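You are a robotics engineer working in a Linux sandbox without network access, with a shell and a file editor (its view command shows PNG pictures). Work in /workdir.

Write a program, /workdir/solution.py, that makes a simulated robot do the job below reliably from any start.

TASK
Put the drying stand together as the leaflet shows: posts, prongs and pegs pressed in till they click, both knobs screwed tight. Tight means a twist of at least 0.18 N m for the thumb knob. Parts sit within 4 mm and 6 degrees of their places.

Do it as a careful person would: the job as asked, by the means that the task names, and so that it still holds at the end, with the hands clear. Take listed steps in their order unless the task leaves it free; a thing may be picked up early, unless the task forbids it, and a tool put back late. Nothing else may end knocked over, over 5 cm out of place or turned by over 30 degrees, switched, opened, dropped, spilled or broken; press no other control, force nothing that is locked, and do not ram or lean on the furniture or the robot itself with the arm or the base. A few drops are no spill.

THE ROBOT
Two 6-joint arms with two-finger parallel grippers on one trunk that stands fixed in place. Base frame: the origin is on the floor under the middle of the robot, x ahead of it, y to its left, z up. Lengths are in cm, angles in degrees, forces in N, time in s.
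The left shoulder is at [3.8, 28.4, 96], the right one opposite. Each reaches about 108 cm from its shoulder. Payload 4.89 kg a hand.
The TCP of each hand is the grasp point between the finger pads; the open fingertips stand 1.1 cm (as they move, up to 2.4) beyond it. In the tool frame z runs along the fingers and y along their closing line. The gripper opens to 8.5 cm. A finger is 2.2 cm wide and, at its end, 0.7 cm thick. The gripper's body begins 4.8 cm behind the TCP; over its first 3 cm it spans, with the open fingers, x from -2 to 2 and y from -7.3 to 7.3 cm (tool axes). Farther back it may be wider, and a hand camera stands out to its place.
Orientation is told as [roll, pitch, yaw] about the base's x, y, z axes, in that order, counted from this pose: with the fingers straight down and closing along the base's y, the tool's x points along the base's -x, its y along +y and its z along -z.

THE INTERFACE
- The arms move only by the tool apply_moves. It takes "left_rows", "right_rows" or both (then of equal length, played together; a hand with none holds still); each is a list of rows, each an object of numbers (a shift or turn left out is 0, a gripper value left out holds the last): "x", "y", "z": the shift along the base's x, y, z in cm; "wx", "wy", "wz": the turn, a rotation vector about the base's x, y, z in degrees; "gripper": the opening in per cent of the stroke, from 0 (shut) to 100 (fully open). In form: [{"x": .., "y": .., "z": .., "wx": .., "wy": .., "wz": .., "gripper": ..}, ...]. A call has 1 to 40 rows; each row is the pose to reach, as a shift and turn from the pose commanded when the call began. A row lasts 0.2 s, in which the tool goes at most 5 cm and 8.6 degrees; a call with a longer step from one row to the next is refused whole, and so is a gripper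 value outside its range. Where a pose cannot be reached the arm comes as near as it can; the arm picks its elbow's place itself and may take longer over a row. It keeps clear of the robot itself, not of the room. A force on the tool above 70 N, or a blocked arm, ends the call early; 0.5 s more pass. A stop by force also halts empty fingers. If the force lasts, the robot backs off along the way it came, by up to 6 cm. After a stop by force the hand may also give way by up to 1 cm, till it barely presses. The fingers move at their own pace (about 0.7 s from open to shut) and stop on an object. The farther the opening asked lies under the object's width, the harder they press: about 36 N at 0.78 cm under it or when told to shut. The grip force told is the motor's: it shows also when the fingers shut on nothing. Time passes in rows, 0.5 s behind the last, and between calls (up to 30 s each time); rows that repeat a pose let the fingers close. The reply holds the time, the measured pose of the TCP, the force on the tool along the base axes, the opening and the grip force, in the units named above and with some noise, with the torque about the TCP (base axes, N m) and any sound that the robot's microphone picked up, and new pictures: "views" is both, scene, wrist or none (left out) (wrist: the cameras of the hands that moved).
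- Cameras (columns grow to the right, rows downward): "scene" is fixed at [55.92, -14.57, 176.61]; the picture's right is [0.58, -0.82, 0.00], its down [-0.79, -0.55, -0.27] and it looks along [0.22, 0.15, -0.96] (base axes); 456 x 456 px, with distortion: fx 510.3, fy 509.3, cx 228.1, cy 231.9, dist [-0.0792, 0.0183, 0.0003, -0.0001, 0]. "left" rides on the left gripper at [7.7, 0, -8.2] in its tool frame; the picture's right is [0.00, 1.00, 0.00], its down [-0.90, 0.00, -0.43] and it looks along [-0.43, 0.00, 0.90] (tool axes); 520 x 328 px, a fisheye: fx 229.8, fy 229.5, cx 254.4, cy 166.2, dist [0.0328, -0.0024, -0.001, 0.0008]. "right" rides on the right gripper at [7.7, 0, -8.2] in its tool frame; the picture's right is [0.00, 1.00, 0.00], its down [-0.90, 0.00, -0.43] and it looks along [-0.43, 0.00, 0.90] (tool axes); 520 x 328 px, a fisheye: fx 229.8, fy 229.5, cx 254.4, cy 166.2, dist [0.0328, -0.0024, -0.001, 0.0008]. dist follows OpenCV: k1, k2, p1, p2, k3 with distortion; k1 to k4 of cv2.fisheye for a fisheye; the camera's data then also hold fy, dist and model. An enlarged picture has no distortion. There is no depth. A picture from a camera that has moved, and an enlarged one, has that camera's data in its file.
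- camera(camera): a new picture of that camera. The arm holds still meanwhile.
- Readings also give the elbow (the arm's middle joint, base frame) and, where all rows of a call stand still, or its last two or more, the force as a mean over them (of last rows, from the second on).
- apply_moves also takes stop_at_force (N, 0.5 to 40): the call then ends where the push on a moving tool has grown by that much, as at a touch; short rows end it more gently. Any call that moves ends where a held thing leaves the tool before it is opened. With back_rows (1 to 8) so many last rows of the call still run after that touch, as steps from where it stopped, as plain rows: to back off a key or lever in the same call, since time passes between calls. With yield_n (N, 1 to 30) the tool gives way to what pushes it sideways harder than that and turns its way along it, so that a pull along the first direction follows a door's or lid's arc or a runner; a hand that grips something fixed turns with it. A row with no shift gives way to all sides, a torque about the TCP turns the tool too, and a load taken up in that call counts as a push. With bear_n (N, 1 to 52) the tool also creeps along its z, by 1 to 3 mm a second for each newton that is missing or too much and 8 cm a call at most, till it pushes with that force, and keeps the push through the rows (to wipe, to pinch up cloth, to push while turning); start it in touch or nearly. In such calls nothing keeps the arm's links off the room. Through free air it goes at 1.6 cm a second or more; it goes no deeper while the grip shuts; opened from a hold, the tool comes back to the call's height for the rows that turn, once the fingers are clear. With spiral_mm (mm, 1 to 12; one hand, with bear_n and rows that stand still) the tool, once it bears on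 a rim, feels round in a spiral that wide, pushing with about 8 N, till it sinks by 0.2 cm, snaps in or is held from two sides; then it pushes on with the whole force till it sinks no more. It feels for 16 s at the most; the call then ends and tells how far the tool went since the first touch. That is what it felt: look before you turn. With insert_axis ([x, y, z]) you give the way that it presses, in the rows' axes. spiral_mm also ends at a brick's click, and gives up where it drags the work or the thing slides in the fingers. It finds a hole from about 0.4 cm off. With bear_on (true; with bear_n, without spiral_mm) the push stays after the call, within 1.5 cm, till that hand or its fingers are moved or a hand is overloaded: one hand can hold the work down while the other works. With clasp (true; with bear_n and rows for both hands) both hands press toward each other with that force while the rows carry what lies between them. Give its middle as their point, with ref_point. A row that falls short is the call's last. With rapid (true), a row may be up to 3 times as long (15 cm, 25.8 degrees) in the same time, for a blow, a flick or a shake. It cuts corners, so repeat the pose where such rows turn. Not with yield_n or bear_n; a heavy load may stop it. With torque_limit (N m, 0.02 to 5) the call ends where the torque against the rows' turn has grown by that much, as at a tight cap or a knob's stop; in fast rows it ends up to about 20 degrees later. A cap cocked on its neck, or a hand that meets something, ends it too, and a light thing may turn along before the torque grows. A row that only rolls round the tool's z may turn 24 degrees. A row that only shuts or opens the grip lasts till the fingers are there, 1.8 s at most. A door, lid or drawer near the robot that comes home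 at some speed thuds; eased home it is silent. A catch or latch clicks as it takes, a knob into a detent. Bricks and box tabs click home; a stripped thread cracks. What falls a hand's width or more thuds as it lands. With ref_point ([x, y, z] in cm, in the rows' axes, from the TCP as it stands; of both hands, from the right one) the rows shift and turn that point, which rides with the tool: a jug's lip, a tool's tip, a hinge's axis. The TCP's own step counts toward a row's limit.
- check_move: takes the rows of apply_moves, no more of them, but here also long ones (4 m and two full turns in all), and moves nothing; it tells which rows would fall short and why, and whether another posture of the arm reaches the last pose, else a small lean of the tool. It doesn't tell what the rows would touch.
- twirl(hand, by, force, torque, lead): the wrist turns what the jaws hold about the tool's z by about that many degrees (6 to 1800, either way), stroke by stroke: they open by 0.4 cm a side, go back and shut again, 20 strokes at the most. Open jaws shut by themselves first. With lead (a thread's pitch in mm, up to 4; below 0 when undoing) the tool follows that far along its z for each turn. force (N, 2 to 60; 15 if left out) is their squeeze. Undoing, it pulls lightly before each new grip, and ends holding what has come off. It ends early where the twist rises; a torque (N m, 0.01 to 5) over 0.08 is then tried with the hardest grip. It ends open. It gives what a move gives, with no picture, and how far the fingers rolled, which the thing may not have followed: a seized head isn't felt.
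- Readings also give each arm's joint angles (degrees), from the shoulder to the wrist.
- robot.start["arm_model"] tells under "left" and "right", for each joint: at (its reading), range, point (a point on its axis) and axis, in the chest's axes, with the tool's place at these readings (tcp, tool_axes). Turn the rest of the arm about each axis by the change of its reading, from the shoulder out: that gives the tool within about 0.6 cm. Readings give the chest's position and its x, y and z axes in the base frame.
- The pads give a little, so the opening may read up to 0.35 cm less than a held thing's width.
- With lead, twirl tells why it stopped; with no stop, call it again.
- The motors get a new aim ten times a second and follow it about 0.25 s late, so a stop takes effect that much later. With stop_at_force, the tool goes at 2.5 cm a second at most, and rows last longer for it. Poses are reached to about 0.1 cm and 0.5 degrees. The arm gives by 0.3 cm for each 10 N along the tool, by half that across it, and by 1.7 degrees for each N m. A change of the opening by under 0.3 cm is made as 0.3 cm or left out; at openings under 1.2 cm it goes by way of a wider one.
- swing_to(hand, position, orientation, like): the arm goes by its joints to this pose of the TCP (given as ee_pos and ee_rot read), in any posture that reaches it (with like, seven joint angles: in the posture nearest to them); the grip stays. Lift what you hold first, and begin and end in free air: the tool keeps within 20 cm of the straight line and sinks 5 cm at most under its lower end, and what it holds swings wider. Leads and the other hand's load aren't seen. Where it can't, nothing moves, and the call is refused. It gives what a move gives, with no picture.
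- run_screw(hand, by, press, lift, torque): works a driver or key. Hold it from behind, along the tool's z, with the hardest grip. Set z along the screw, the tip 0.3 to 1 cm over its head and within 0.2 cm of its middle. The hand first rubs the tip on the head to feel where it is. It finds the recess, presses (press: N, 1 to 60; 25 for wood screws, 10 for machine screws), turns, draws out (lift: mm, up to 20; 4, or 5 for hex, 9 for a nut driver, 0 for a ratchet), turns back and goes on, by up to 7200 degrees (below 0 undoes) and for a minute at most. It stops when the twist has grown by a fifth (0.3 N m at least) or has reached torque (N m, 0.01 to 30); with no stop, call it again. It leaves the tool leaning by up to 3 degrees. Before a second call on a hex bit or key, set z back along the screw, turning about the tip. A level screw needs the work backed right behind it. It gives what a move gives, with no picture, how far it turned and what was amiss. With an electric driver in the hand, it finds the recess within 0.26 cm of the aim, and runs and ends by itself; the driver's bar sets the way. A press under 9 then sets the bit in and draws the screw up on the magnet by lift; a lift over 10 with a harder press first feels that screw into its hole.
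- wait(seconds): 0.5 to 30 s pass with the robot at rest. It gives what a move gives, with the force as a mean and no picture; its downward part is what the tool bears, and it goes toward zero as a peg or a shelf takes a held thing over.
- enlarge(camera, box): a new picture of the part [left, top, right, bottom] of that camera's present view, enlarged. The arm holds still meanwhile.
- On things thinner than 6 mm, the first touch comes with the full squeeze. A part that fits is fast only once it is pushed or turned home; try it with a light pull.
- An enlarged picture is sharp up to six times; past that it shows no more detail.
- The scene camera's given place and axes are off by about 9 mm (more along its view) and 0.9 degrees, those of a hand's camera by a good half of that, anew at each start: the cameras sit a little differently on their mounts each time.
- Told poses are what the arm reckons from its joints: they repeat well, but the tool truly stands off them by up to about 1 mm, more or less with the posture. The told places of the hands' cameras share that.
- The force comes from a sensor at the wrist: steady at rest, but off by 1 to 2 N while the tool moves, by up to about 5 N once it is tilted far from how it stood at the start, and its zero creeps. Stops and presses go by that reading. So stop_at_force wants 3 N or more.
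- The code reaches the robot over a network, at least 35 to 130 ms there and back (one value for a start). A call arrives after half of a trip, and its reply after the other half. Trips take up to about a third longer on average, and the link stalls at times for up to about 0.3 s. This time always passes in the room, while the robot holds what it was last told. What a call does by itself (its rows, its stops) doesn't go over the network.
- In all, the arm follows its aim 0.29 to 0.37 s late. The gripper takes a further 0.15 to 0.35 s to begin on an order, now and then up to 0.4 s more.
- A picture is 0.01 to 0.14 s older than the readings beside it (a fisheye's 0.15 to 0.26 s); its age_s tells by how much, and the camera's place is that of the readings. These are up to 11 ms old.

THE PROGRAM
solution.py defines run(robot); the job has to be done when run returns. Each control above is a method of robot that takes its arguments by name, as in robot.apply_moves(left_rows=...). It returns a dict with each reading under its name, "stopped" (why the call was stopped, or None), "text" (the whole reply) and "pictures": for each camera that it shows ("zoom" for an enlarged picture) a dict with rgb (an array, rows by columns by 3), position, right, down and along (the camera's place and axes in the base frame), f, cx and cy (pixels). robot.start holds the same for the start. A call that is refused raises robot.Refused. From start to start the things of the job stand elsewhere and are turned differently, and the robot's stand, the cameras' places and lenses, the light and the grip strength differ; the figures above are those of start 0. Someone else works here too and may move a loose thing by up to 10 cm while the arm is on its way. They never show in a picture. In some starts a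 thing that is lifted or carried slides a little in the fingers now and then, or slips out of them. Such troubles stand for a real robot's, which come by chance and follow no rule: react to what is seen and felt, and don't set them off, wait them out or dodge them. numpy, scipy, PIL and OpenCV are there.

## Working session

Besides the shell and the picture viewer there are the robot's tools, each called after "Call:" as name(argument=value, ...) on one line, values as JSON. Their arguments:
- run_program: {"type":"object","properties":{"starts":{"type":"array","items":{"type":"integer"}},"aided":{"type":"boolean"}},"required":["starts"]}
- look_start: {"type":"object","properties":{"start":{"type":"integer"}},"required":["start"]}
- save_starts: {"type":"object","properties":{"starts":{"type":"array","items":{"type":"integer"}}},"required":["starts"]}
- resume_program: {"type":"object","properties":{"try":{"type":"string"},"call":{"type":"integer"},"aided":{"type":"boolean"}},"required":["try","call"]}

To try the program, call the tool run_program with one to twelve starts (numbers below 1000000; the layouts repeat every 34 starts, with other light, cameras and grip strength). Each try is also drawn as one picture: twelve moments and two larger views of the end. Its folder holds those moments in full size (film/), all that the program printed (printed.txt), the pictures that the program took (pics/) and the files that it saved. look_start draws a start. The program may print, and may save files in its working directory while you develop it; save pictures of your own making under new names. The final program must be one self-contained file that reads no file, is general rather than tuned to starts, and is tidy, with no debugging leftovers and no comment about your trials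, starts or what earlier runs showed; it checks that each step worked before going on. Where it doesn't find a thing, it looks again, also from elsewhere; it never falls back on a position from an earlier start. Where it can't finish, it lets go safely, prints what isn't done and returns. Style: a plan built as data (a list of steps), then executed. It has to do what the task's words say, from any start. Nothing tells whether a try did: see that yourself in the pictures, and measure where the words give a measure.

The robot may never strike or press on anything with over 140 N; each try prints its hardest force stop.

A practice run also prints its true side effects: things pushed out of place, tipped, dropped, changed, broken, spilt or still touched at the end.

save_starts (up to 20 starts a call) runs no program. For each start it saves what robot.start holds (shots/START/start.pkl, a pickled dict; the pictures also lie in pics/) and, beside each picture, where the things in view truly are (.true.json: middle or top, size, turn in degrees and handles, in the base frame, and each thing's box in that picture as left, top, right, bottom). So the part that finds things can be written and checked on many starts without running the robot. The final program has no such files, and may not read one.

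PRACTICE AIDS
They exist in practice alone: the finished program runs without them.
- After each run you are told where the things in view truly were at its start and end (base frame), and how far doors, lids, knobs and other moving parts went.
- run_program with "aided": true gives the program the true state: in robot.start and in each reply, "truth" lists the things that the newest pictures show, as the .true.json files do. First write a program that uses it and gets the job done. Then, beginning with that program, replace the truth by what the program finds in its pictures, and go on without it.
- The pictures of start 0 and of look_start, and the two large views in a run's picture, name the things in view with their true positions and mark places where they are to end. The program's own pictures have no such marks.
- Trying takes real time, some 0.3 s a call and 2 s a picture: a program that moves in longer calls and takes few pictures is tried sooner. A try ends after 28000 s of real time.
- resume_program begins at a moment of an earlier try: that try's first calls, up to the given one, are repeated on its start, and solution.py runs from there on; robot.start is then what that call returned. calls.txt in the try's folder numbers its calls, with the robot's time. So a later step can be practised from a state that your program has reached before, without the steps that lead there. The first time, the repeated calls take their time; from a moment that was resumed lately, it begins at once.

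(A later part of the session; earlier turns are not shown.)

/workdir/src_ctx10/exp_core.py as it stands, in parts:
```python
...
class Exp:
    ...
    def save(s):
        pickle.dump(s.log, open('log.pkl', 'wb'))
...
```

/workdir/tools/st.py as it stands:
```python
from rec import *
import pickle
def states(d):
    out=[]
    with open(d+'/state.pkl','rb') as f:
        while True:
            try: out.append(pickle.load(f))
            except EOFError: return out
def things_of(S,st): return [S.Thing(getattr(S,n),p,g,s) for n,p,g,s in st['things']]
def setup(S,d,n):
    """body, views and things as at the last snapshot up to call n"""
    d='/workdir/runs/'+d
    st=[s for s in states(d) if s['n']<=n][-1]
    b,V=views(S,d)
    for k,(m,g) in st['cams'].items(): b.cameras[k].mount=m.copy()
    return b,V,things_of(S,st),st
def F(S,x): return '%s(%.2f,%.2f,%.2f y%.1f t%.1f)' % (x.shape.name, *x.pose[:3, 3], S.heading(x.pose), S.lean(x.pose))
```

```bash
cd /workdir; cat src/20_things.py; sed -n 230,379p src/40_planning.py
```

```text
# ---------------------------------------------------------------------------- the things

TABLE, TABLE_EDGE = 74.0, 61.0
BASE_TOP, SOCKET_DEPTH, PIN_LENGTH, POST_HEIGHT, RAIL_HEIGHT = 3.5, 2.7, 1.5, 17.0, 1.2
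BOARD_TOP, RIDGE_TOP, BLOCK_TOP = 0.8, 1.8, 2.6
SOCKETS = [(12.0, 4.6), (-12.0, 4.6)]
PRONG_HOLES = [(-13.8, -3.0), (-7.0, -3.0)]
PEG_HOLES = [(-0.2, -3.0), (6.6, -3.0)]
RING, RING_HEIGHT = (13.2, -3.0), 0.8


@dataclass(eq=False)
class Shape:
    """A kind of thing.  Its frame has the origin at the middle of its foot and z up.

    width is what the fingers span, and lying how far it leans when it rests on its side.
    """
    name: str
    solids: list
    width: float = 0.0
    symmetry: int = 1
    lying: float = 90.0
    holes: list = field(default_factory=list)
    rims: list = field(default_factory=list)
    spheres: np.ndarray = None

    @cached_property
    def height(self):
        return max(solid.corners[:, 2].max() for solid in self.solids)

    @cached_property
    def core(self):
        """Points that lie well inside the thing."""
        if self.spheres is not None:
            return self.spheres[:, :3]
        body = self.solids[0]
        return place(body.frame, grid((-0.8, 0.8), (-0.8, 0.8), 0.2) * body.half)

    @cached_property
    def girth(self):
        """About how long the thing's outline is."""
        return 2 * np.ptp(np.vstack([solid.corners for solid in self.solids]), axis=0).sum()


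def column(low, high, radius):
    """Spheres that cover an upright rod."""
    heights = np.linspace(low + 0.6 * radius, high - 0.6 * radius,
                          int((high - low) / radius / 1.2) + 1)
    return np.array([(0, 0, z, 1.1 * radius) for z in heights])


def slab(half_x, half_y, height, colour):
    """A box that is recognised by its top face."""
    return [box((-half_x, half_x), (-half_y, half_y), (0, height - 0.02)),
            box((-half_x, half_x), (-half_y, half_y), (height - 0.02, height), colour)]


def rod(name, height, pin, colour):
    solids = [lathe([(2.0, 0.65), (height - 0.3, 0.65), (height, 0.48)], colour),
              lathe([(PIN_LENGTH, 0.9), (1.56, 0.95), (1.9, 0.95), (2.0, 0.85)], colour),
              lathe([(0, 0.53 * pin), (0.45, pin), (PIN_LENGTH, pin)], colour)]
    spheres = np.vstack([column(0, PIN_LENGTH, pin), [(0, 0, 1.7, 1.0)], column(2, height, 0.65)])
    slope = np.degrees(0.3 / (height - 2.2))
    return Shape(name, solids, width=1.3, symmetry=0, lying=90 + slope, spheres=spheres)


POST = Shape("post", [box((-0.9, 0.9), (-0.9, 0.9), (0, POST_HEIGHT), "wood"),
                      lathe([(POST_HEIGHT, 0.4), (19, 0.4)])],
             width=1.8, symmetry=4,
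             spheres=np.vstack([column(0.3, POST_HEIGHT, 1.1), column(POST_HEIGHT, 19, 0.45)]))
STUD = Shape("stud", [lathe([(POST_HEIGHT, 0.4), (19, 0.4)], "steel")])
PRONG = rod("prong", 15.0, 0.5, "cream")
PEG = rod("peg", 9.5, 0.4, "green")
RODS = (POST, PRONG, PEG)
RAIL = Shape("rail", slab(14, 1.1, RAIL_HEIGHT, "wood"),
             width=2.2, symmetry=2, holes=[circle(x, 0, RAIL_HEIGHT, 0.56) for x in (-12, 12)],
             spheres=np.array([(x, y, 0.6, 0.8) for x in np.linspace(-13.4, 13.4, 25)
                               for y in (-0.5, 0.5)]))
RAIL_ON_EDGE = Shape("rail", slab(14, 0.6, 2.2, "wood"), width=1.2, symmetry=2,
                     spheres=np.array([(x, 0, z, 0.8) for x in np.linspace(-13.4, 13.4, 25)
                                       for z in (0.6, 1.6)]))
KNOB = Shape("knob", [lathe([(0, 1.41), (1.6, 1.46), (2.0, 1.26)], "cream")], width=3.0, symmetry=0,
             holes=[circle(0, 0, 0, 0.45)],
             spheres=np.c_[circle(0, 0, 1.0, 0.55, 6), np.full(6, 1.15)])
HOLDER = Shape("holder", [lathe([(0, 2.7), (8.8, 2.7)], "steel")], width=5.4, symmetry=0,
               rims=[circle(0, 0, 8.8, 2.58)],
               spheres=np.vstack([np.c_[circle(0, 0, z, 1.7, 10), np.full(10, 1.15)]
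                                  for z in np.linspace(0.9, 7.9, 6)]))
BASE = Shape("base", slab(17, 7, BASE_TOP, "white")
             + [lathe([(BASE_TOP, 3.2), (BASE_TOP + RING_HEIGHT, 3.2)], "cream", *RING)],
             holes=[rectangle(*at, BASE_TOP, 0.94, 0.94) for at in SOCKETS]
             + [circle(*at, BASE_TOP, 0.54) for at in PRONG_HOLES]
             + [circle(*at, BASE_TOP, 0.44) for at in PEG_HOLES])
BOARD = Shape("board", [box((-15.4, 15.4), (-8.5, 8.25), (0, BOARD_TOP), "board"),
                        box((-15.4, 15.4), (3.0, 8.25), (BOARD_TOP, BLOCK_TOP), "board")]
              + [box((x - 0.5, x + 0.5), (-8.0, -4.6), (BOARD_TOP, RIDGE_TOP)) for x in (-8, 8)])
BOARD_SLOTS = [(shape, pose((x, 5.2, z))) for shape, x, z in (
    (POST, -12.5, 0.8), (POST, -7.5, 0.8), (PRONG, -2.5, 1.1), (PRONG, 2.5, 1.1),
    (PEG, 7.5, 1.1), (PEG, 12.5, 1.1))]
STOCKED_BOARD = Shape("board", BOARD.solids + [solid.at(slot) for shape, slot in BOARD_SLOTS
                                              for solid in shape.solids])
LEAFLET = Shape("leaflet", [solid.at(pose((0, 0, 0.6), (-30, 0, 0))) for solid in (
    box((-21, 21), (0, 0.1), (0, 29.7), "white"), box((-19, 19), (0.2, 6), (2, 27)))]
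                + [box((-21, 21), (15, 22), (0, 26))])
ROOM = [box((TABLE_EDGE, 140), (-110, 110), (0, TABLE)), box((122, 140), (-110, 110), (0, 200)),
        box((20, 140), (-110, -82), (0, 200)), box((-25, 22), (-50, 50), (0, 90))]


@dataclass(eq=False)
class Thing:
    """A thing on the table; while it is held it has a grip, once it is in place a seat on the base."""
    shape: Shape
    pose: np.ndarray
    grip: np.ndarray = None
    seat: np.ndarray = None

    @property
    def is_loose(self):
        return self.seat is None and self.grip is None

    @property
    def solids(self):
        return [solid.at(self.pose) for solid in self.shape.solids]

    @property
    def middle(self):
        return place(self.pose, (0, 0, self.shape.height / 2))

    @property
    def hinge(self):
        """The point, in its own frame, that the thing would turn about."""
        if self.grip is None:
            return self.shape.height / 2 * UP
        return place(self.grip, (0, 0, 0.5))


def resting(shape, level, yaw, roll=0):
    """The pose in which a thing, rolled about its x axis, lies on a level, its middle over the origin."""
    frame = yawed(yaw) @ pose(turn=(roll, 0, 0)) @ pose(-shape.height / 2 * UP)
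    lowest = min(place(frame, solid.corners)[:, 2].min() for solid in shape.solids)
    return shifted(frame, (level - lowest) * UP)
        shift = far * yawed(heading(part.pose) + turn)[:3, 0]
        swept = np.linspace(core, core + shift, 2 * far + 1)[2:]
        room = clearance(swept[:, :, None], radii[:, None], things)
        if swept[-1, :, 0].min() > min(66, core[:, 0].min()) and room.min() > -0.15:
            cost = 0.05 * far + 0.3 * max(0, (part.middle + shift)[0] - 86) - room[-1].mean()
            shoves.append((cost + CHANCE.random() / 2, shift))
    height = min(solid.corners[:, 2].min() for solid in part.solids) + 0.35
    for _, shift in sorted(shoves, key=lambda shove: shove[0]):
        way = unit(shift)
        behind = ((part.middle - core) @ way + radii).max() + 1.3
        for aside in (0, 0.6, -0.6):
            start = part.middle * (1, 1, 0) + height * UP - behind * way + aside * np.cross(UP, way)
            points = [start + LIFT * UP, *np.linspace(start, start + shift + 0.5 * way, 4)]
            push = plan_push(points, [solids + part.solids] * 2 + [solids] * 3, 0)
            if push and any(open_grips(Thing(part.shape, shifted(part.pose, shift)), solids)):
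                return *push, shift + 0.5 * way
            if push:
                break
    return None


def free_spots(shape, roll, solids):
    """Poses on the table, with room all round, in which a part may rest for a while; the nearest first."""
    spots = sorted(grid((68, 86), (-36, 48), 3), key=lambda spot: np.hypot(3 * (spot[0] - 71), spot[1]))
    frames = [resting(shape, TABLE, yaw, roll) for yaw in (range(0, 360, 30) if roll else [90])]
    things = [solid for solid in solids if solid not in ROOM]
    for spot, frame in itertools.product(spots, frames):
        points = place(frame, shape.core) + spot
        if points[:, 0].min() > 66 and clearance(points, shape.spheres[:, 3], things) > 2.9:
            yield shifted(frame, spot)


def plan_relay(part, goal, solids):
    """A way to put a part down on the table so that it lies better for its goal, or None.

    A rail on its edge and a knob on its side may be let go leaning, from where they tip flat.
    """
    shape = RAIL if part.shape is RAIL_ON_EDGE else part.shape
    choices = list(open_grips(part, solids))
    rolls = [] if shape in RODS else [0]
    if shape is not RAIL and lean(part.pose) > 20:
        rolls.append(shape.lying)
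    for roll in rolls if choices else []:
        tips = (42, -42) if part.shape is RAIL_ON_EDGE else (0, 24) if shape is KNOB else (0,)
        for spot in itertools.islice(free_spots(shape, roll, solids), 150 if roll else 20):
            rest = Thing(shape, spot)
            ground = rest.middle * (1, 1, 0)
            onward = Goal(pose(ground + TABLE * UP), LIFT) if roll and shape is KNOB else goal
            for tip in tips if plan_transfer(rest, onward, solids) else []:
                frame = shifted(resting(part.shape, TABLE + 0.3, heading(spot), roll + tip), ground)
                turns = (0, 90, 180, 270) if tip and shape is KNOB and not roll else (0,)
                for turn in turns:
                    down = Goal(turned(frame, turn * UP, ground), LIFT)
                    transfer = plan_transfer(part, down, solids, choices)
                    if transfer:
                        return transfer
    return None


class Router:
    """Finds a path in joint space on which the arm, the hand and its load keep clear."""

    SPREAD = np.array([9.0, 12.0, 18.0, 20.0, 18.0, 35.0])
    WEIGHT = np.array([1.5, 1.5, 1.0, 0.6, 0.6, 0.45])

    def __init__(self, hand, spheres, solids, start, goal):
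        self.hand, self.spheres, self.solids = hand, spheres, solids
        self.ends = solve(hand, np.array([start, goal]))
        self.end_points = np.array([start[:3, 3], goal[:3, 3]])
        self.end_room = self.room(self.ends)[0]

    def room(self, joints):
        tools, centres = forward(self.hand, joints)
        return np.minimum(hand_clearance(tools, self.spheres, self.solids),
                          clearance(centres, ARM_RADII, self.solids)), tools[:, :3, 3]

    def is_free(self, first, second):
        """Whether a straight piece keeps SAFE, or near the ends nearly the room found there."""
        count = int(self.distance(first, second) / 0.8) + 2
        joints = np.linspace(first, second, count)
        for part in (joints[::5], joints):
            room, points = self.room(part)
            far = length(points[:, None] - self.end_points)
            wanted = np.minimum(SAFE, (self.end_room - 0.25 * np.abs(self.end_room) - 0.02
                                       + 0.1 * far).min(axis=1))
            if (room < wanted).any():
                return False
        return True

    def distance(self, first, second):
        return length((first - second) * self.WEIGHT)

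    def sample(self):
        while True:
            share = CHANCE.choice([0, 1, CHANCE.random()])
            joints = self.ends[0] + share * (self.ends[1] - self.ends[0])
            joints = joints + self.SPREAD * CHANCE.normal(size=6) * CHANCE.uniform(0.1, 1.2)
            joints[1] -= CHANCE.uniform(0, 10)
            if in_range(joints):
                return joints

    def escapes(self):
        """Postures straight above and behind either end, the nearest first."""
        for far, tool in itertools.product((4, 8, 13, 20, 28), forward(self.hand, self.ends)[0]):
            home = -outward_to(self.hand, tool[:3, 3])
            for way in (UP, -tool[:3, 2], UP + 0.5 * home, 0.4 * UP + home):
                joints = solve(self.hand, shifted(tool, far * unit(way)))[0]
                if in_range(joints):
                    yield joints

    def connect(self, tries=1200):
        """Grow a tree from either end until the two can be joined."""
        trees = [[[self.ends[0]]], [[self.ends[1]]]]
        for joints in itertools.chain(self.escapes(), (self.sample() for _ in range(tries))):
            if self.room(joints[None])[0][0] < min(self.end_room.min(), SAFE) - 0.1:
                continue
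            branches = []
            for tree in trees:
                nearest = sorted(tree, key=lambda branch: self.distance(branch[-1], joints))[:2]
                branch = next((b for b in nearest if self.is_free(b[-1], joints)), None)
                if branch:
                    tree.append(branch + [joints])
                    branches.append(branch)
            if len(branches) == 2:
                return branches[0] + [joints] + branches[1][::-1]
        return None

    def shorten(self, path):
        for _ in range(25):
            i = CHANCE.integers(1, len(path) - 1)
            before, after = path[i - 1], path[i + 1]
            if self.is_free(before, after):
                del path[i]
                if len(path) == 2:
                    break
                continue
            toward = before + CHANCE.random() * (after - before)
            nearer = path[i] + CHANCE.uniform(0.15, 0.5) * (toward - path[i])
            if self.is_free(before, nearer) and self.is_free(nearer, after):
                path[i] = nearer
        return path

    def path(self):
        """The corners of a free path from the start to the goal, or None."""
        if np.isnan(self.ends).any():
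            return None
        if self.is_free(*self.ends):
            return list(self.ends)
        path = self.connect()
        return path and self.shorten(path)
```

```bash
cd /workdir; ls; ls runs 2>/dev/null | tail -20; ls -d runs/027* ; ls runs/027*211*/ runs/027*211*/film | head -50
```

```text
log008.pkl
pics
runs
shots
solution.py
src
src_ctx10
src_ctx6
src_ctx7
src_ctx8
src_ctx9
start0
tools
026_start177
026_start178
026_start180
026_start183
026_start187
026_start189
026_start191
026_start193
027_start204
027_start205
027_start206
027_start208
027_start210
027_start211
027_start213
027_start217
027_start218
027_start219
027_start224
027_start227
runs/027_start204
runs/027_start205
runs/027_start206
runs/027_start208
runs/027_start210
runs/027_start211
runs/027_start213
runs/027_start217
runs/027_start218
runs/027_start219
runs/027_start224
runs/027_start227
runs/027_start211/:
calls.txt
film
film.png
log.txt
pics
printed.txt
rec.pkl
solution.py
state.pkl

runs/027_start211/film:
00_0s.png
01_69s.png
02_131s.png
03_222s.png
04_311s.png
05_499s.png
06_669s.png
07_893s.png
08_1000s.png
09_1160s.png
10_1243s.png
11_1431s.png
```

```bash
cd /workdir; ls runs/027_start211/pics | grep scene | grep png | tail -5; grep -n -i "slip\|trouble\|== " runs/027_start211/log.txt | cut -c1-160 | head -40; cat runs/027_start211/printed.txt | tail -5 | cut -c1-300
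```

```text
421_scene.png
449_scene.png
471_scene.png
499_scene.png
527_scene.png
1:2 t4 == post 1
29:75 t188 == post 2
45:101 t233 == rail
55:128 t282 == knob 1
61:138 t304 TROUBLE the part has slipped out of the fingers
62:138 t304 == knob 1
110:269 t659 == knob 2
112:269 t659 TROUBLE no way to take the knob to its place
113:269 t659 == knob 2
124:313 t810 TROUBLE no way to take the knob to its place
125:313 t810 == knob 2
132:336 t883 TROUBLE no way to take the knob to its place
133:336 t883 == knob 2
143:373 t1011 TROUBLE no way to take the knob to its place
144:373 t1011 == knob 2
152:400 t1088 TROUBLE no way to take the knob to its place
153:400 t1088 == knob 2
160:421 t1152 TROUBLE no way to take the knob to its place
161:421 t1152 == knob 2
169:448 t1232 TROUBLE no way to take the knob to its place
170:448 t1232 == knob 2
303:499 t1425 TROUBLE the knob is not where it was
Not done: knob 2, prong 1, prong 2, peg 1, peg 2, holder (the knob is not where it was).
['303:the part has slipped out of the fingers', '659:no way to take the knob to its place', '810:no way to take the knob to its place', '882:no way to take the knob to its place', '1010:no way to take the knob to its place', '1088:no way to take the knob to its place', '1151:no way to take the knob 
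```

```bash
cd /workdir; python -c "
from PIL import Image
a=Image.open('runs/027_start211/pics/527_scene.png').convert('RGB').resize((912,912),Image.LANCZOS)
a.save('pics/tmp.png')
"; sed -n 50,66p runs/027_start211/log.txt | cut -c1-220; sed -n 128,141p runs/027_start211/calls.txt | cut -c1-200
```

```text
113 t256   load a [0.60 0.60 0.60] dfoot [0.02 0.13 -0.02] rot [0.00 -0.37 0.35] rail(79.87,9.09,95.40 y3.6 t0.3) T[79.9, 9.2, 96.1] z95.4 y-176 t0 gap 2.20
120 t266   lined q [0.83 0.83] base(79.77,13.82,74.00 y-176.4 t0.0) sweep 0.00 turn [-0.40 0.10 0.39]
123 t274   down 4.00 -> 0.07 lat [-0.03 -0.01] F [0.04 1.10 2.46]
124 t274   load a [0.70 0.76 0.78] dfoot [0.02 0.01 -0.00] rot [0.00 0.04 -0.16] rail(80.01,9.21,91.87 y3.3 t0.4) T[80.1, 9.3, 92.5] z91.8 y-177 t0 gap 2.20
128 t282   sits rail(79.99,9.26,92.03 y-176.1 t0.5) 0.70 T[80.1, 9.4, 92.4] z91.8 y-176 t0 base(79.75,13.84,74.00 y-176.4 t0.0) T[79.8, 13.9, 76.1] z74.0 y-176 t0
128 t282 == knob 1
128 t282  plan knob [right 2.07 tilt 0.00 [0.00 0.00 2.72]] 0.5s
128 t282  plan knob [right 2.07 tilt 0.00 [0.00 0.00 2.72]] 0.3s
134 t294   reach right knob(81.62,-33.59,74.80 y-3.1 t0.0) T[81.7, -33.5, 75.8] z74.8 y-180 t0 q [0.70 0.86] sweep 0.00
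137 t299   load a [0.83 0.85] dfoot [0.03 0.11 0.02] rot [0.02 -0.02 -0.00] knob(81.58,-33.68,77.95 y-3.0 t0.3) T[81.6, -33.6, 79.0] z78.0 y179 t0 gap 2.87
138 t304 !! None stopped in row 18 (right hand): the held thing left the tool; the commanded pose is now the measured one
138 t304 TROUBLE the part has slipped out of the fingers
138 t304 == knob 1
142 t311  review [base board post post prong prong peg peg leaflet rail holder knob]
148 t321   sits None 0.18 None base(79.76,13.75,74.00 y-176.3 t0.0) T[79.8, 13.9, 76.1] z74.0 y-176 t0
154 t336  measure knob(87.64,-9.29,78.97 y67.0 t90.0) -> [0.29 knob(86.58,-8.50,78.07 y157.5 t90.0)]
160 t365  measure knob(66.19,17.10,78.95 y168.0 t90.0) -> [0.71 knob(65.85,18.80,77.44 y11.6 t79.0)]
128 281.7 s camera
129 287.1 s apply_moves
130 288.6 s apply_moves
131 288.8 s camera
132 290.6 s apply_moves
133 294.0 s apply_moves
134 294.1 s camera
135 295.9 s apply_moves
136 298.9 s apply_moves
137 299.1 s camera
138 303.6 s apply_moves
139 304.9 s apply_moves
140 306.5 s apply_moves
141 310.9 s apply_moves
```

View /workdir/pics/tmp.png

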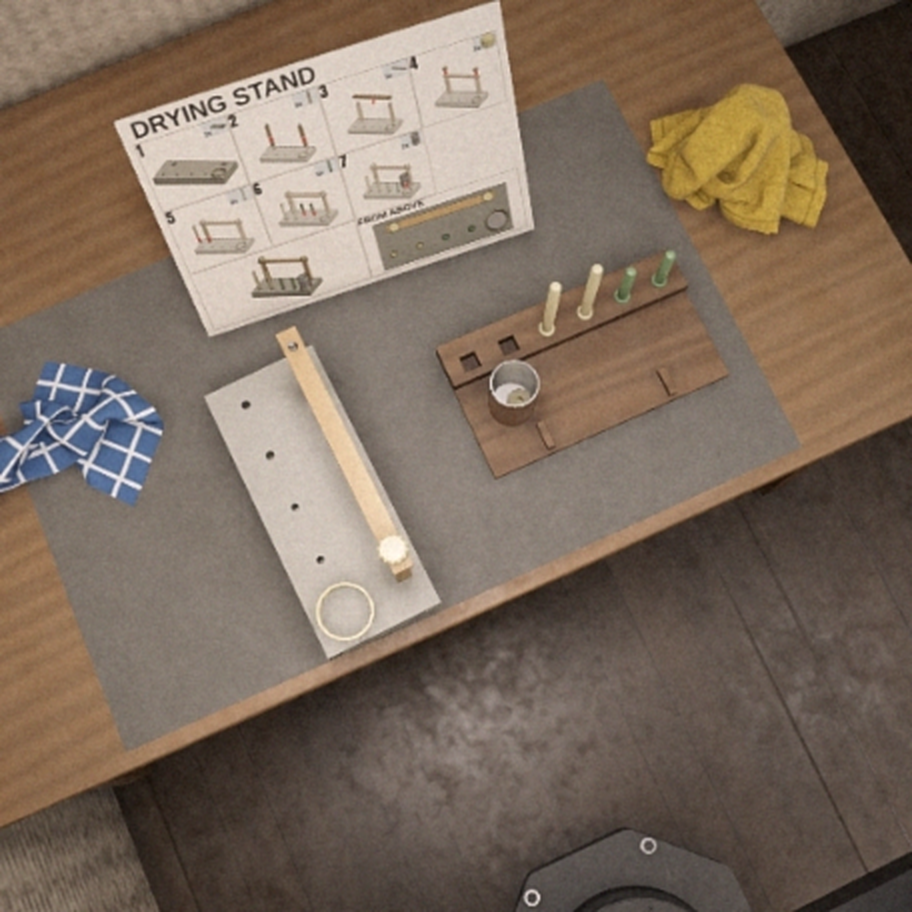

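```bash
cd /workdir; grep -h "measure knob" runs/027_start211/log.txt runs/027_start219/log.txt | cut -c1-140 | awk '{print}' | head -70; cat src/dev_rec.py | sed -n 1,99p
```

```text
44 t124  measure knob(64.29,-23.12,74.81 y0.1 t0.0) -> [0.78 knob(64.25,-23.05,74.00 y2.6 t0.0)]
50 t138  measure knob(81.85,-34.02,74.84 y0.0 t0.0) -> [0.68 knob(81.57,-33.57,74.80 y6.9 t0.0)]
154 t336  measure knob(87.64,-9.29,78.97 y67.0 t90.0) -> [0.29 knob(86.58,-8.50,78.07 y157.5 t90.0)]
160 t365  measure knob(66.19,17.10,78.95 y168.0 t90.0) -> [0.71 knob(65.85,18.80,77.44 y11.6 t79.0)]
283 t696  measure knob(92.81,16.90,78.97 y78.3 t90.0) -> [0.22 knob(92.16,14.45,78.96 y-138.0 t90.0)]
289 t723  measure knob(68.81,17.46,78.96 y-58.4 t90.0) -> [0.85 knob(65.75,18.65,77.35 y13.7 t78.7)]
298 t747  measure knob(92.85,16.90,78.97 y78.2 t90.0) -> [0.19 knob(91.17,14.70,78.96 y176.3 t90.0)]
304 t775  measure knob(67.66,18.50,78.96 y-25.5 t90.0) -> [0.79 knob(66.12,18.76,77.24 y6.0 t80.2)]
313 t810  measure knob(101.37,-21.81,76.29 y-0.4 t90.0) -> [0.47 knob(101.84,-20.90,75.46 y30.6 t90.0)]
329 t851  measure knob(73.44,-26.42,76.26 y44.8 t90.0) -> [0.46 knob(73.87,-29.03,76.27 y83.5 t90.0)]
336 t883  measure knob(68.82,17.45,78.96 y-58.2 t90.0) -> [0.74 knob(65.90,18.67,77.41 y10.8 t80.1)]
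351 t921  measure knob(92.82,16.90,78.97 y78.3 t90.0) -> [0.17 knob(92.20,15.54,78.96 y-52.1 t90.0)]
360 t961  measure knob(87.62,-14.20,78.97 y77.9 t90.0) -> [0.24 knob(89.02,-18.30,78.07 y160.3 t90.0)]
366 t977  measure knob(92.81,16.90,78.97 y78.2 t90.0) -> [0.33 knob(92.09,16.62,78.96 y48.4 t90.0)]
373 t1011  measure knob(67.61,18.53,78.96 y-25.3 t90.0) -> [0.59 knob(65.06,18.48,78.96 y25.7 t90.0)]
388 t1049  measure knob(92.82,16.90,78.97 y78.3 t90.0) -> [0.19 knob(92.48,16.38,79.50 y8.6 t180.0)]
394 t1062  measure knob(87.63,-14.19,78.97 y78.0 t90.0) -> [0.28 knob(86.54,-13.41,78.07 y70.8 t90.0)]
400 t1088  measure knob(68.28,18.12,78.96 y-46.5 t90.0) -> [0.65 knob(66.17,18.76,77.39 y5.9 t80.4)]
415 t1126  measure knob(92.84,16.89,78.97 y78.2 t90.0) -> [0.23 knob(91.85,14.60,78.96 y-154.6 t90.0)]
421 t1152  measure knob(67.82,18.44,78.97 y-25.9 t90.0) -> [0.68 knob(65.16,18.42,77.39 y25.8 t77.9)]
436 t1192  measure knob(92.90,16.91,78.98 y78.4 t90.0) -> [0.22 knob(91.23,14.12,78.96 y178.3 t90.0)]
442 t1205  measure knob(87.63,-14.19,78.97 y78.0 t90.0) -> [0.31 knob(86.55,-13.38,78.07 y67.6 t90.0)]
448 t1232  measure knob(67.71,18.49,78.96 y-25.4 t90.0) -> [0.74 knob(65.42,18.54,77.36 y20.4 t77.8)]
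463 t1270  measure knob(92.82,16.91,78.97 y78.2 t90.0) -> [0.20 knob(94.08,20.39,78.96 y20.4 t90.0)]
469 t1284  measure knob(87.64,-14.17,78.97 y78.1 t90.0) -> [0.28 knob(86.55,-13.33,78.07 y67.5 t90.0)]
475 t1311  measure knob(68.78,17.51,78.97 y-58.2 t90.0) -> [0.44 knob(67.63,15.98,79.12 y-137.2 t88.5)]
484 t1336  measure knob(92.81,16.91,78.97 y78.2 t90.0) -> [0.20 knob(90.52,14.14,78.96 y176.2 t90.0)]
496 t1396  measure knob(66.76,14.32,79.06 y111.5 t90.0) -> [0.46 knob(68.20,18.13,79.54 y-38.4 t103.7)]
89 t273  measure knob(73.76,-29.63,74.83 y0.0 t0.0) -> [0.60 knob(73.67,-29.53,74.00 y8.5 t0.0)]
95 t289  measure knob(88.60,-18.34,74.83 y-0.0 t0.0) -> [0.55 knob(88.08,-18.05,74.80 y-8.0 t0.0)]
358 t889  measure knob(91.94,24.71,78.94 y67.0 t90.0) -> [0.38 knob(92.19,25.14,77.63 y91.0 t117.6)]
364 t903  measure knob(92.25,-14.23,78.97 y55.7 t90.0) -> [0.34 knob(92.27,-17.80,79.23 y-83.3 t120.7)]
370 t918  measure knob(88.59,-18.32,74.83 y-0.0 t0.0) -> [0.43 knob(88.62,-18.80,76.26 y-161.5 t90.0)]
376 t946  measure knob(89.04,-17.73,76.22 y-69.7 t90.0) -> [0.44 knob(89.45,-18.47,76.26 y-115.5 t90.0)]
382 t959  measure knob(85.84,2.66,78.96 y-58.7 t90.0) -> [0.43 knob(84.75,-1.19,79.24 y-151.1 t128.9)]
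391 t986  measure knob(91.99,24.70,78.95 y66.9 t90.0) -> [0.55 knob(92.08,25.19,77.64 y95.0 t107.3)]
406 t1034  measure knob(92.03,24.72,78.95 y67.0 t90.0) -> [0.18 knob(90.67,21.62,78.96 y-165.2 t90.0)]
412 t1047  measure knob(92.26,-14.22,78.97 y55.8 t90.0) -> [0.37 knob(90.09,-19.13,80.46 y120.9 t122.6)]
418 t1063  measure knob(88.59,-18.33,74.83 y-0.0 t0.0) -> [0.49 knob(88.15,-18.94,76.26 y-167.9 t90.0)]
424 t1086  measure knob(85.85,2.64,78.96 y-58.7 t90.0) -> [0.57 knob(85.88,0.99,77.38 y92.2 t37.4)]
439 t1128  measure knob(92.00,24.72,78.95 y66.9 t90.0) -> [0.26 knob(90.97,22.43,77.50 y9.3 t0.0)]
445 t1142  measure knob(92.27,-14.21,78.97 y55.8 t90.0) -> [0.39 knob(90.73,-18.16,79.21 y128.8 t124.9)]
451 t1157  measure knob(88.59,-18.32,74.83 y-0.0 t0.0) -> [0.43 knob(89.13,-17.74,76.26 y-80.9 t90.0)]
457 t1183  measure knob(89.01,-17.69,76.22 y-69.7 t90.0) -> [0.42 knob(87.52,-16.86,76.26 y18.5 t90.0)]
463 t1196  measure knob(85.84,2.66,78.96 y-58.6 t90.0) -> [0.35 knob(85.12,0.23,79.85 y13.9 t149.6)]
472 t1222  measure knob(91.94,24.71,78.94 y67.0 t90.0) -> [0.19 knob(90.84,21.74,77.50 y-0.4 t0.0)]
487 t1267  measure knob(92.01,24.71,78.95 y66.9 t90.0) -> [0.18 knob(91.35,22.79,78.96 y-78.1 t90.0)]
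493 t1281  measure knob(92.26,-14.22,78.97 y55.8 t90.0) -> [0.25 knob(90.38,-17.74,78.06 y106.4 t90.0)]
499 t1296  measure knob(88.59,-18.33,74.83 y-0.0 t0.0) -> [0.56 knob(87.71,-16.99,76.26 y8.3 t90.0)]
524 t1372  measure knob(90.09,-32.24,74.87 y-0.0 t0.0) -> [0.55 knob(89.72,-31.69,76.12 y-16.0 t21.8)]
543 t1416  measure knob(90.09,-32.24,74.87 y-0.0 t0.0) -> [0.57 knob(89.55,-31.88,75.36 y78.6 t0.9)]
559 t1458  measure knob(90.09,-32.23,74.87 y-0.0 t0.0) -> [0.56 knob(89.56,-31.71,76.22 y-25.0 t20.9)]
583 t1516  measure knob(90.05,-32.26,74.86 y-0.0 t0.0) -> [0.66 knob(89.66,-31.91,75.25 y-19.1 t4.1)]


# ---- development recorder
import pickle as _pk, time as _tm, traceback as _tb, sys as _sys
class _Rec:
    def __init__(s, robot):
        s._r = robot; s.start = robot.start; s.Refused = robot.Refused; s.n = -1; s.t0 = _tm.time(); s.t = 0; s.truth = []
        s._put('start', {}, robot.start)
    def _put(s, name, k, r):
        r = dict(r); r['pictures'] = {c: {**p, 'rgb': cv2.imencode('.jpg', p['rgb'], [1, 98, cv2.IMWRITE_JPEG_SAMPLING_FACTOR, cv2.IMWRITE_JPEG_SAMPLING_FACTOR_444])[1]} for c, p in (r.get('pictures') or {}).items()}
        with open('rec.pkl', 'wb' if name == 'start' else 'ab') as f: _pk.dump((name, k, r), f)
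        s.n += 1; s.t = r.get('time', s.t); s.truth = r.get('truth') if r['pictures'] else s.truth
        if r.get('heard') or (r.get('stopped') and 'as was asked' not in r['stopped']): L('!!', r.get('heard'), r.get('stopped'))
    def __getattr__(s, name):
        def call(**k):
            if _tm.time() - s.t0 > CAP: raise _Cap('wall cap')
            r = getattr(s._r, name)(**k); s._put(name, k, r); return r
        return call
def _f(x):
    if isinstance(x, Thing): return '%s(%.2f,%.2f,%.2f y%.1f t%.1f)' % (x.shape.name, *x.pose[:3, 3], heading(x.pose), lean(x.pose))
    if isinstance(x, (np.ndarray, list, tuple)): return '[' + ' '.join(map(_f, x)) + ']'
    if isinstance(x, (float, np.floating)): return '%.2f' % x
    return str(x)
def L(*a):
    with open('log.txt', 'a') as f: f.write('%d t%.0f ' % (REC.n, REC.t) + ' '.join(map(_f, a)) + '\n')
def _true(t):
    c = [o for o in REC.truth or [] if o['name'].endswith(t.shape.name)]
    if not c: return ''
    o = min(c, key=lambda o: length(t.middle[:2] - o['centre'][:2])); return 'T%s z%.1f y%d t%d' % (o['centre'], o['foot_top_z'][0], o.get('yaw', 0), o.get('tilt', 0))
def _wrap(name, after=None, before=None):
    f = globals()[name]
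    def g(*a, **k):
        x = before and before(*a, **k); r = f(*a, **k)
        if after: after(r, x, *a, **k)
        return r
    globals()[name] = g
def _snap(cell, tag):
    st = dict(things=[(next(k for k, v in globals().items() if v is t.shape), t.pose, t.grip, t.seat) for t in cell.things], held={h: cell.things.index(p) for h, p in cell.held.items() if p in cell.things},
              cams={k: (c.mount, c.grey) for k, c in cell.body.cameras.items()}, aim=dict(cell.body.aim), n=REC.n, tag=tag, t=REC.t, tools={h: cell.body.tool(h) for h in HANDS})
    with open('state.pkl', 'ab') as f: _pk.dump(st, f)
_SH = []
_wrap('refine', lambda r, x, *a, **k: _SH.extend(r.values()))
_wrap('attempt', None, lambda cell, step: (L('==', step.name), _snap(cell, step.name)))
_wrap('review', lambda r, x, cell: L(' review', [t.shape.name for t in cell.things]))
_wrap('best_sighting', lambda r, x, cell, shape: r[1] and L('found', r[1][0], _true(r[1][0]), 'q', r[0], len(r[1])))
_wrap('align_scene', lambda r, x, cell: L('  scene', cell.body.cameras['scene'].mount, _SH[-8 if cell.all(BOARD) else -1:]))
_wrap('measure', lambda r, x, part, *a: L(' measure', part, '->', r))
_wrap('plan_transfer', lambda r, t, part, *a: L(' plan', part.shape.name, r and (r.hand, r.cost, 'tilt', lean(r.grip @ TOOL_DOWN), r.grip[:3, 3]), '%.1fs' % (_tm.process_time() - t)), lambda *a: _tm.process_time())
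_wrap('is_gone', lambda r, n, t, *a: len(_SH) > n and _SH[-1] < .4 and L('  gone?', t.shape.name, _SH[-1]), lambda *a: len(_SH))
_AG = []
_wrap('agreement', lambda r, x, *a: _AG.append(r))
_wrap('refit_load', lambda r, g, cell, h, v: L('  load', 'a', [_AG.pop(0) for _ in list(_AG)], 'dfoot', (inverse(g[0] @ inverse(cell.held[h].grip)) )[:3, 3], 'rot', turn_between(np.eye(4), inverse(g[0] @ inverse(cell.held[h].grip))) , cell.held[h], _true(cell.held[h]), 'gap', cell.body.gap(h)), lambda cell, h, v: (_snap(cell, 'load'), (cell.held[h].grip, _SH[-1]))[1])
_wrap('line_up', lambda r, x, cell, h, step: L('  lined', 'q', _SH[-2:], cell.base, 'sweep', r[0].sweep, 'turn', turn_between(cell.carried(h).pose, r[1])))
_wrap('lower', lambda r, x, cell, h, p, lowest, f: L('  down', f, '->', r, 'lat', (cell.carried(h).pose[:3, 3] - p)[:2], 'F', cell.body.force(h) - cell.body.idle[h]))
_wrap('stroke', lambda r, x, b, h, axis, angle, *a, **k: angle > 0 and L('   stroke', angle, r, 'z', b.tool(h)[2, 3], 'F', b.force(h) - b.idle[h], 'tw', twist(b, h, axis), 'gap', b.gap(h)))
_wrap('tighten', lambda r, x, b, h, axis, sweep, idle: L('   tighten', r, 'idle', idle))
_wrap('close_on', lambda r, x, cell, t: t.part.shape is not KNOB and L('  grip', cell.body.readings[t.hand + '_grasp_force'], cell.body.gap(t.hand)))
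_wrap('reach_for', lambda r, x, cell, t, v: L('  reach', t.hand, t.part, _true(t.part), 'q', _SH[-2:], 'sweep', v.sweep))
_wrap('confirm_board', lambda r, x, *a: L('  board', r[0], _SH[-16:]))
_wrap('plan_shove', lambda r, x, part, *a: L(' shove', part, r and (r[0], lean(r[1] @ TOOL_DOWN), r[2])))
_wrap('is_fast', lambda r, x, *a: L('  fast', r))
_wrap('seen_in_seat', lambda r, x, cell, step, v, g: L('  sits', r, _SH[-1], r and _true(r), cell.base, _true(cell.base)))
_push = Body.bear_more
def _p(s, h, force):
    r = _push(s, h, force)
    L('   more', force, 'z', s.tool(h)[2, 3], 'F', s.force(h) - s.idle[h])
    return r
Body.bear_more = _p
_ti = Trouble.__init__
def _t(s, *a, **k): _ti(s, *a, **k); L('TROUBLE', *a); _TR.append('%d:%s' % (REC.t, a[0][:50]))
Trouble.__init__ = _t; _TR = []
_run = run; CAP = 6000
class _Cap(Exception): pass
def _restore(robot):
    import glob
    for p in sorted(glob.glob('/workdir/runs/*/state.pkl'))[::-1]:
        with open(p, 'rb') as f:
            while True:
                try: st = _pk.load(f)
                except Exception: break
                if abs(st.get('t', -9) - robot.start['time']) < 3 and st['tag'] != 'load' and all(length(np.array(robot.start[h + '_ee_pos']) - st['tools'][h][:3, 3]) < .3 for h in HANDS):
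                    cell = Cell(robot); cell.things = [Thing(globals()[n], *r) for n, *r in st['things']]
                    cell.held = {h: cell.things[i] for h, i in st['held'].items()}; cell.body.aim = st['aim']; cell.wall = max([62] + [b.pose[1, 3] + 49 for b in cell.all(BASE)])
                    for k, (m, g) in st['cams'].items(): cell.body.cameras[k].mount, cell.body.cameras[k].grey = m, g
                    cell.scene = cell.first_scene = cell.body.look('scene') if cell.things else None
                    L('resumed', p, st['n'], st['tag']); return cell, st['tag']
def _resume(robot):
    cell, tag = _restore(robot); plan = make_plan()
    plan = plan[[s.name for s in plan].index(tag):]
    if 'experiment' in globals(): return experiment(cell, plan)
    globals()['Cell'] = lambda r: cell; globals()['make_plan'] = lambda: plan
    _run(robot)
def run(robot):
    global REC
    REC = _Rec(robot); t = _tm.time(), _tm.process_time()
    try: _resume(REC) if robot.start.get('time', 0) > 1 else _run(REC)
    except _Cap: print('CAP')
    except Exception: L(_tb.format_exc()); print(_tb.format_exc()[-400:])
    print(_TR[:8], 'wall %.0f cpu %.0f' % (_tm.time() - t[0], _tm.process_time() - t[1]))
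```

```bash
cd /workdir; cat tools/t70.py; cat tools/t73.py; grep -n "CAMERA" src/*.py | head
```

```text
# replay the close looks after the first survey: error of each fit against the truth
from st import *
import re,time
from multiprocessing import Pool
def one(a):
    src,d=a; S=load_dir(src); ST=[s for s in states(d) if s['things']]
    if not ST: return []
    out=[]; cases=[]
    for l in open(d+'/log.txt'):
        m=re.match(r'(\d+) t\d+  measure (\w+)\(([-\d.]+),([-\d.]+),([-\d.]+) y([-\d.]+) t([-\d.]+)\)',l)
        if m and (int(m[1])>ST[0]['n'] or ALL): cases.append((int(m[1]),m[2],*map(float,m.groups()[2:])))
    if NAMES: cases=[c for c in cases if c[1] in NAMES]
    want={n for c in cases for n in range(c[0]-5,c[0]+1)}; V=[]; truth={}
    for b,v in iviews(S,d,lambda i,k,r:i in want):
        if v.index not in want or v.cam=='scene': continue
        st=([s for s in ST if s['n']<=v.index] or ST[:1])[-1]
        for k,(m,g) in st['cams'].items(): b.cameras[k].mount=m.copy()
        V=[w for w in V if w.index>v.index-6]+[v]
        for n,name,x,y,z,yaw,t in [c for c in cases if c[0]==v.index]:
            shape={'rail':S.RAIL,'knob':S.KNOB,'holder':S.HOLDER,'prong':S.PRONG,'peg':S.PEG,'post':S.POST}[name]
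            part=S.Thing(shape,S.pose((x,y,z),(0,0,yaw))@S.pose(turn=(t,0,0)))
            tr={o['name']+str(np.round(o['centre']).tolist()):o for w in V for o in w.truth or []}.values()
            full=([s for s in ST if s['n']<=n and sum(t[0] in('POST','PRONG','PEG','BOARD') for t in s['things'])==7] or ST[:1])[-1]
            T=things_of(S,st); T+=[k for k in things_of(S,full) if k.is_loose and not any(S.length(k.middle-j.middle)<1 for j in T)]
            known=[k for k in T if k.grip is None and (not k.shape.width or any(o['name'].endswith(k.shape.name) and S.length(k.middle-o['centre'])<.8 for o in tr) and (k.seat is not None or S.lean(k.pose)<20 and S.length(k.middle-part.middle)>4))]
            c=[o for o in tr if o['name'].endswith(name) and not any(k.shape.name==name and S.length(k.middle-o['centre'])<.8 for k in known)]
            o=min(c,key=lambda o:S.length(part.middle-o['centre']),default=None)
            near=o and S.length((part.middle-o['centre'])[:2])<max(4,shape.girth/6)
            t0=time.process_time(); share,fit=S.measure(part,V[-3:],known)
            valid=S.could_lie(fit,known) and not all(S.is_echo(fit,w,known) for w in V[-3:])
            out.append((d[-3:],n,name,bool(near),o and o.get('tilt',0),round(float(share),2)*bool(valid),round(float(S.length(fit.middle-o['centre'])),1) if o else 99,round(float(S.lean(fit.pose))),time.process_time()-t0))
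    return out
NAMES=sys.argv[3].split(',') if len(sys.argv)>3 and sys.argv[3]!='-' else None; ALL=len(sys.argv)>4
if __name__=='__main__':
    D=sorted(glob.glob('/workdir/runs/'+sys.argv[2]))
    with Pool(2) as p: R=sum(p.map(one,[(sys.argv[1],d) for d in D],1),[])
    pickle.dump(R,open('/tmp/t70_%s.pkl'%sys.argv[1],'wb'))
    for name in sorted({r[2] for r in R}):
        Q=[r for r in R if r[2]==name]; good=[r for r in Q if r[6]<.6]; bad=[r for r in Q if r[6]>=.6 and (r[3] or r[5]>.38)]
        print(name,len(Q),'good',len(good),'low',' '.join('%.2f@%s'%(r[5],r[0]) for r in sorted(good,key=lambda r:r[5])[:6]),'cpu %.1f'%np.mean([r[8] for r in Q]))
        print('   bad',' '.join('%s:%d(T%d t%d q%.2f e%.1f)'%(r[0],r[1],r[4] or 0,r[7],r[5],r[6]) for r in bad))
# t73.py START call shape : edge fits of the true part
from st import *
S=load(); d=sorted(glob.glob('/workdir/runs/*_start'+sys.argv[1]))[-1]; ST=[s for s in states(d) if s['things']]; ims=[]
for n in map(int,sys.argv[3:]):
  for b,v in iviews(S,d,lambda i,k,r:i==n):
    if v.index>=n: break
  st=([s for s in ST if s['n']<=n] or ST[:1])[-1]
  for k,(mm,g) in st['cams'].items(): b.cameras[k].mount=mm.copy()
  name=sys.argv[2]; shape=getattr(S,name.upper())
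  o=min([o for o in v.truth if o['name'].endswith(name)],key=lambda o:S.length(v.pixels(np.array(o['centre']))-v.centre))
  t=S.Thing(shape,S.pose((*o['centre'][:2],o['foot_top_z'][0]),(0,0,o['yaw']))); K=[k for k in things_of(S,st) if S.length(k.middle-t.middle)>3 and k.grip is None]
  sh=S.refine({t:S.sliding(t,.3,.1)},[v],K,S.FINE)[t]; print(n,F(S,t),o['centre'],'share %.2f'%sh,'brightest',np.percentile(v.rgb,99.96))
  e=S.visible_outline(t,v,K); seen,nor,fit=S.measure_edges(v,t.pose,e,.15); px=v.pixels(S.place(t.pose,e.points))
  for i in range(0,len(e),max(1,len(e)//12)):
    a,c=seen[i]-2*nor[i],seen[i]+2*nor[i]; g=lambda p:v.rgb[int(round(p[1])),int(round(p[0]))]
    print('  ',px[i].round(),'miss %.1f fit %.2f'%((seen[i]-px[i])@nor[i],fit[i]),g(a),v.sample(v.hues,a[None])[0].round(2),'|',g(c),v.sample(v.hues,c[None])[0].round(2))
  im=overlay(S,v,K+[t],[t],5,crop=450); ims.append(im)
sheet(ims,3,'/workdir/pics/sheet.png',1,['']*len(ims))
src/30_arm.py:12:CAMERA = np.array([7.7, 0.0, -8.2])
src/30_arm.py:135:                         place(tool, [(0, 0, -12), (0, 0, -4), CAMERA])])
src/70_cell.py:126:        return self.free_near(hand, tool @ pose(-CAMERA - distance * unit(np.array([-0.2, 0, 1]))))
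src/85_fitting.py:38:    sight, lever = unit(foot - place(tool, CAMERA)), foot - place(part.pose, part.hinge)
```

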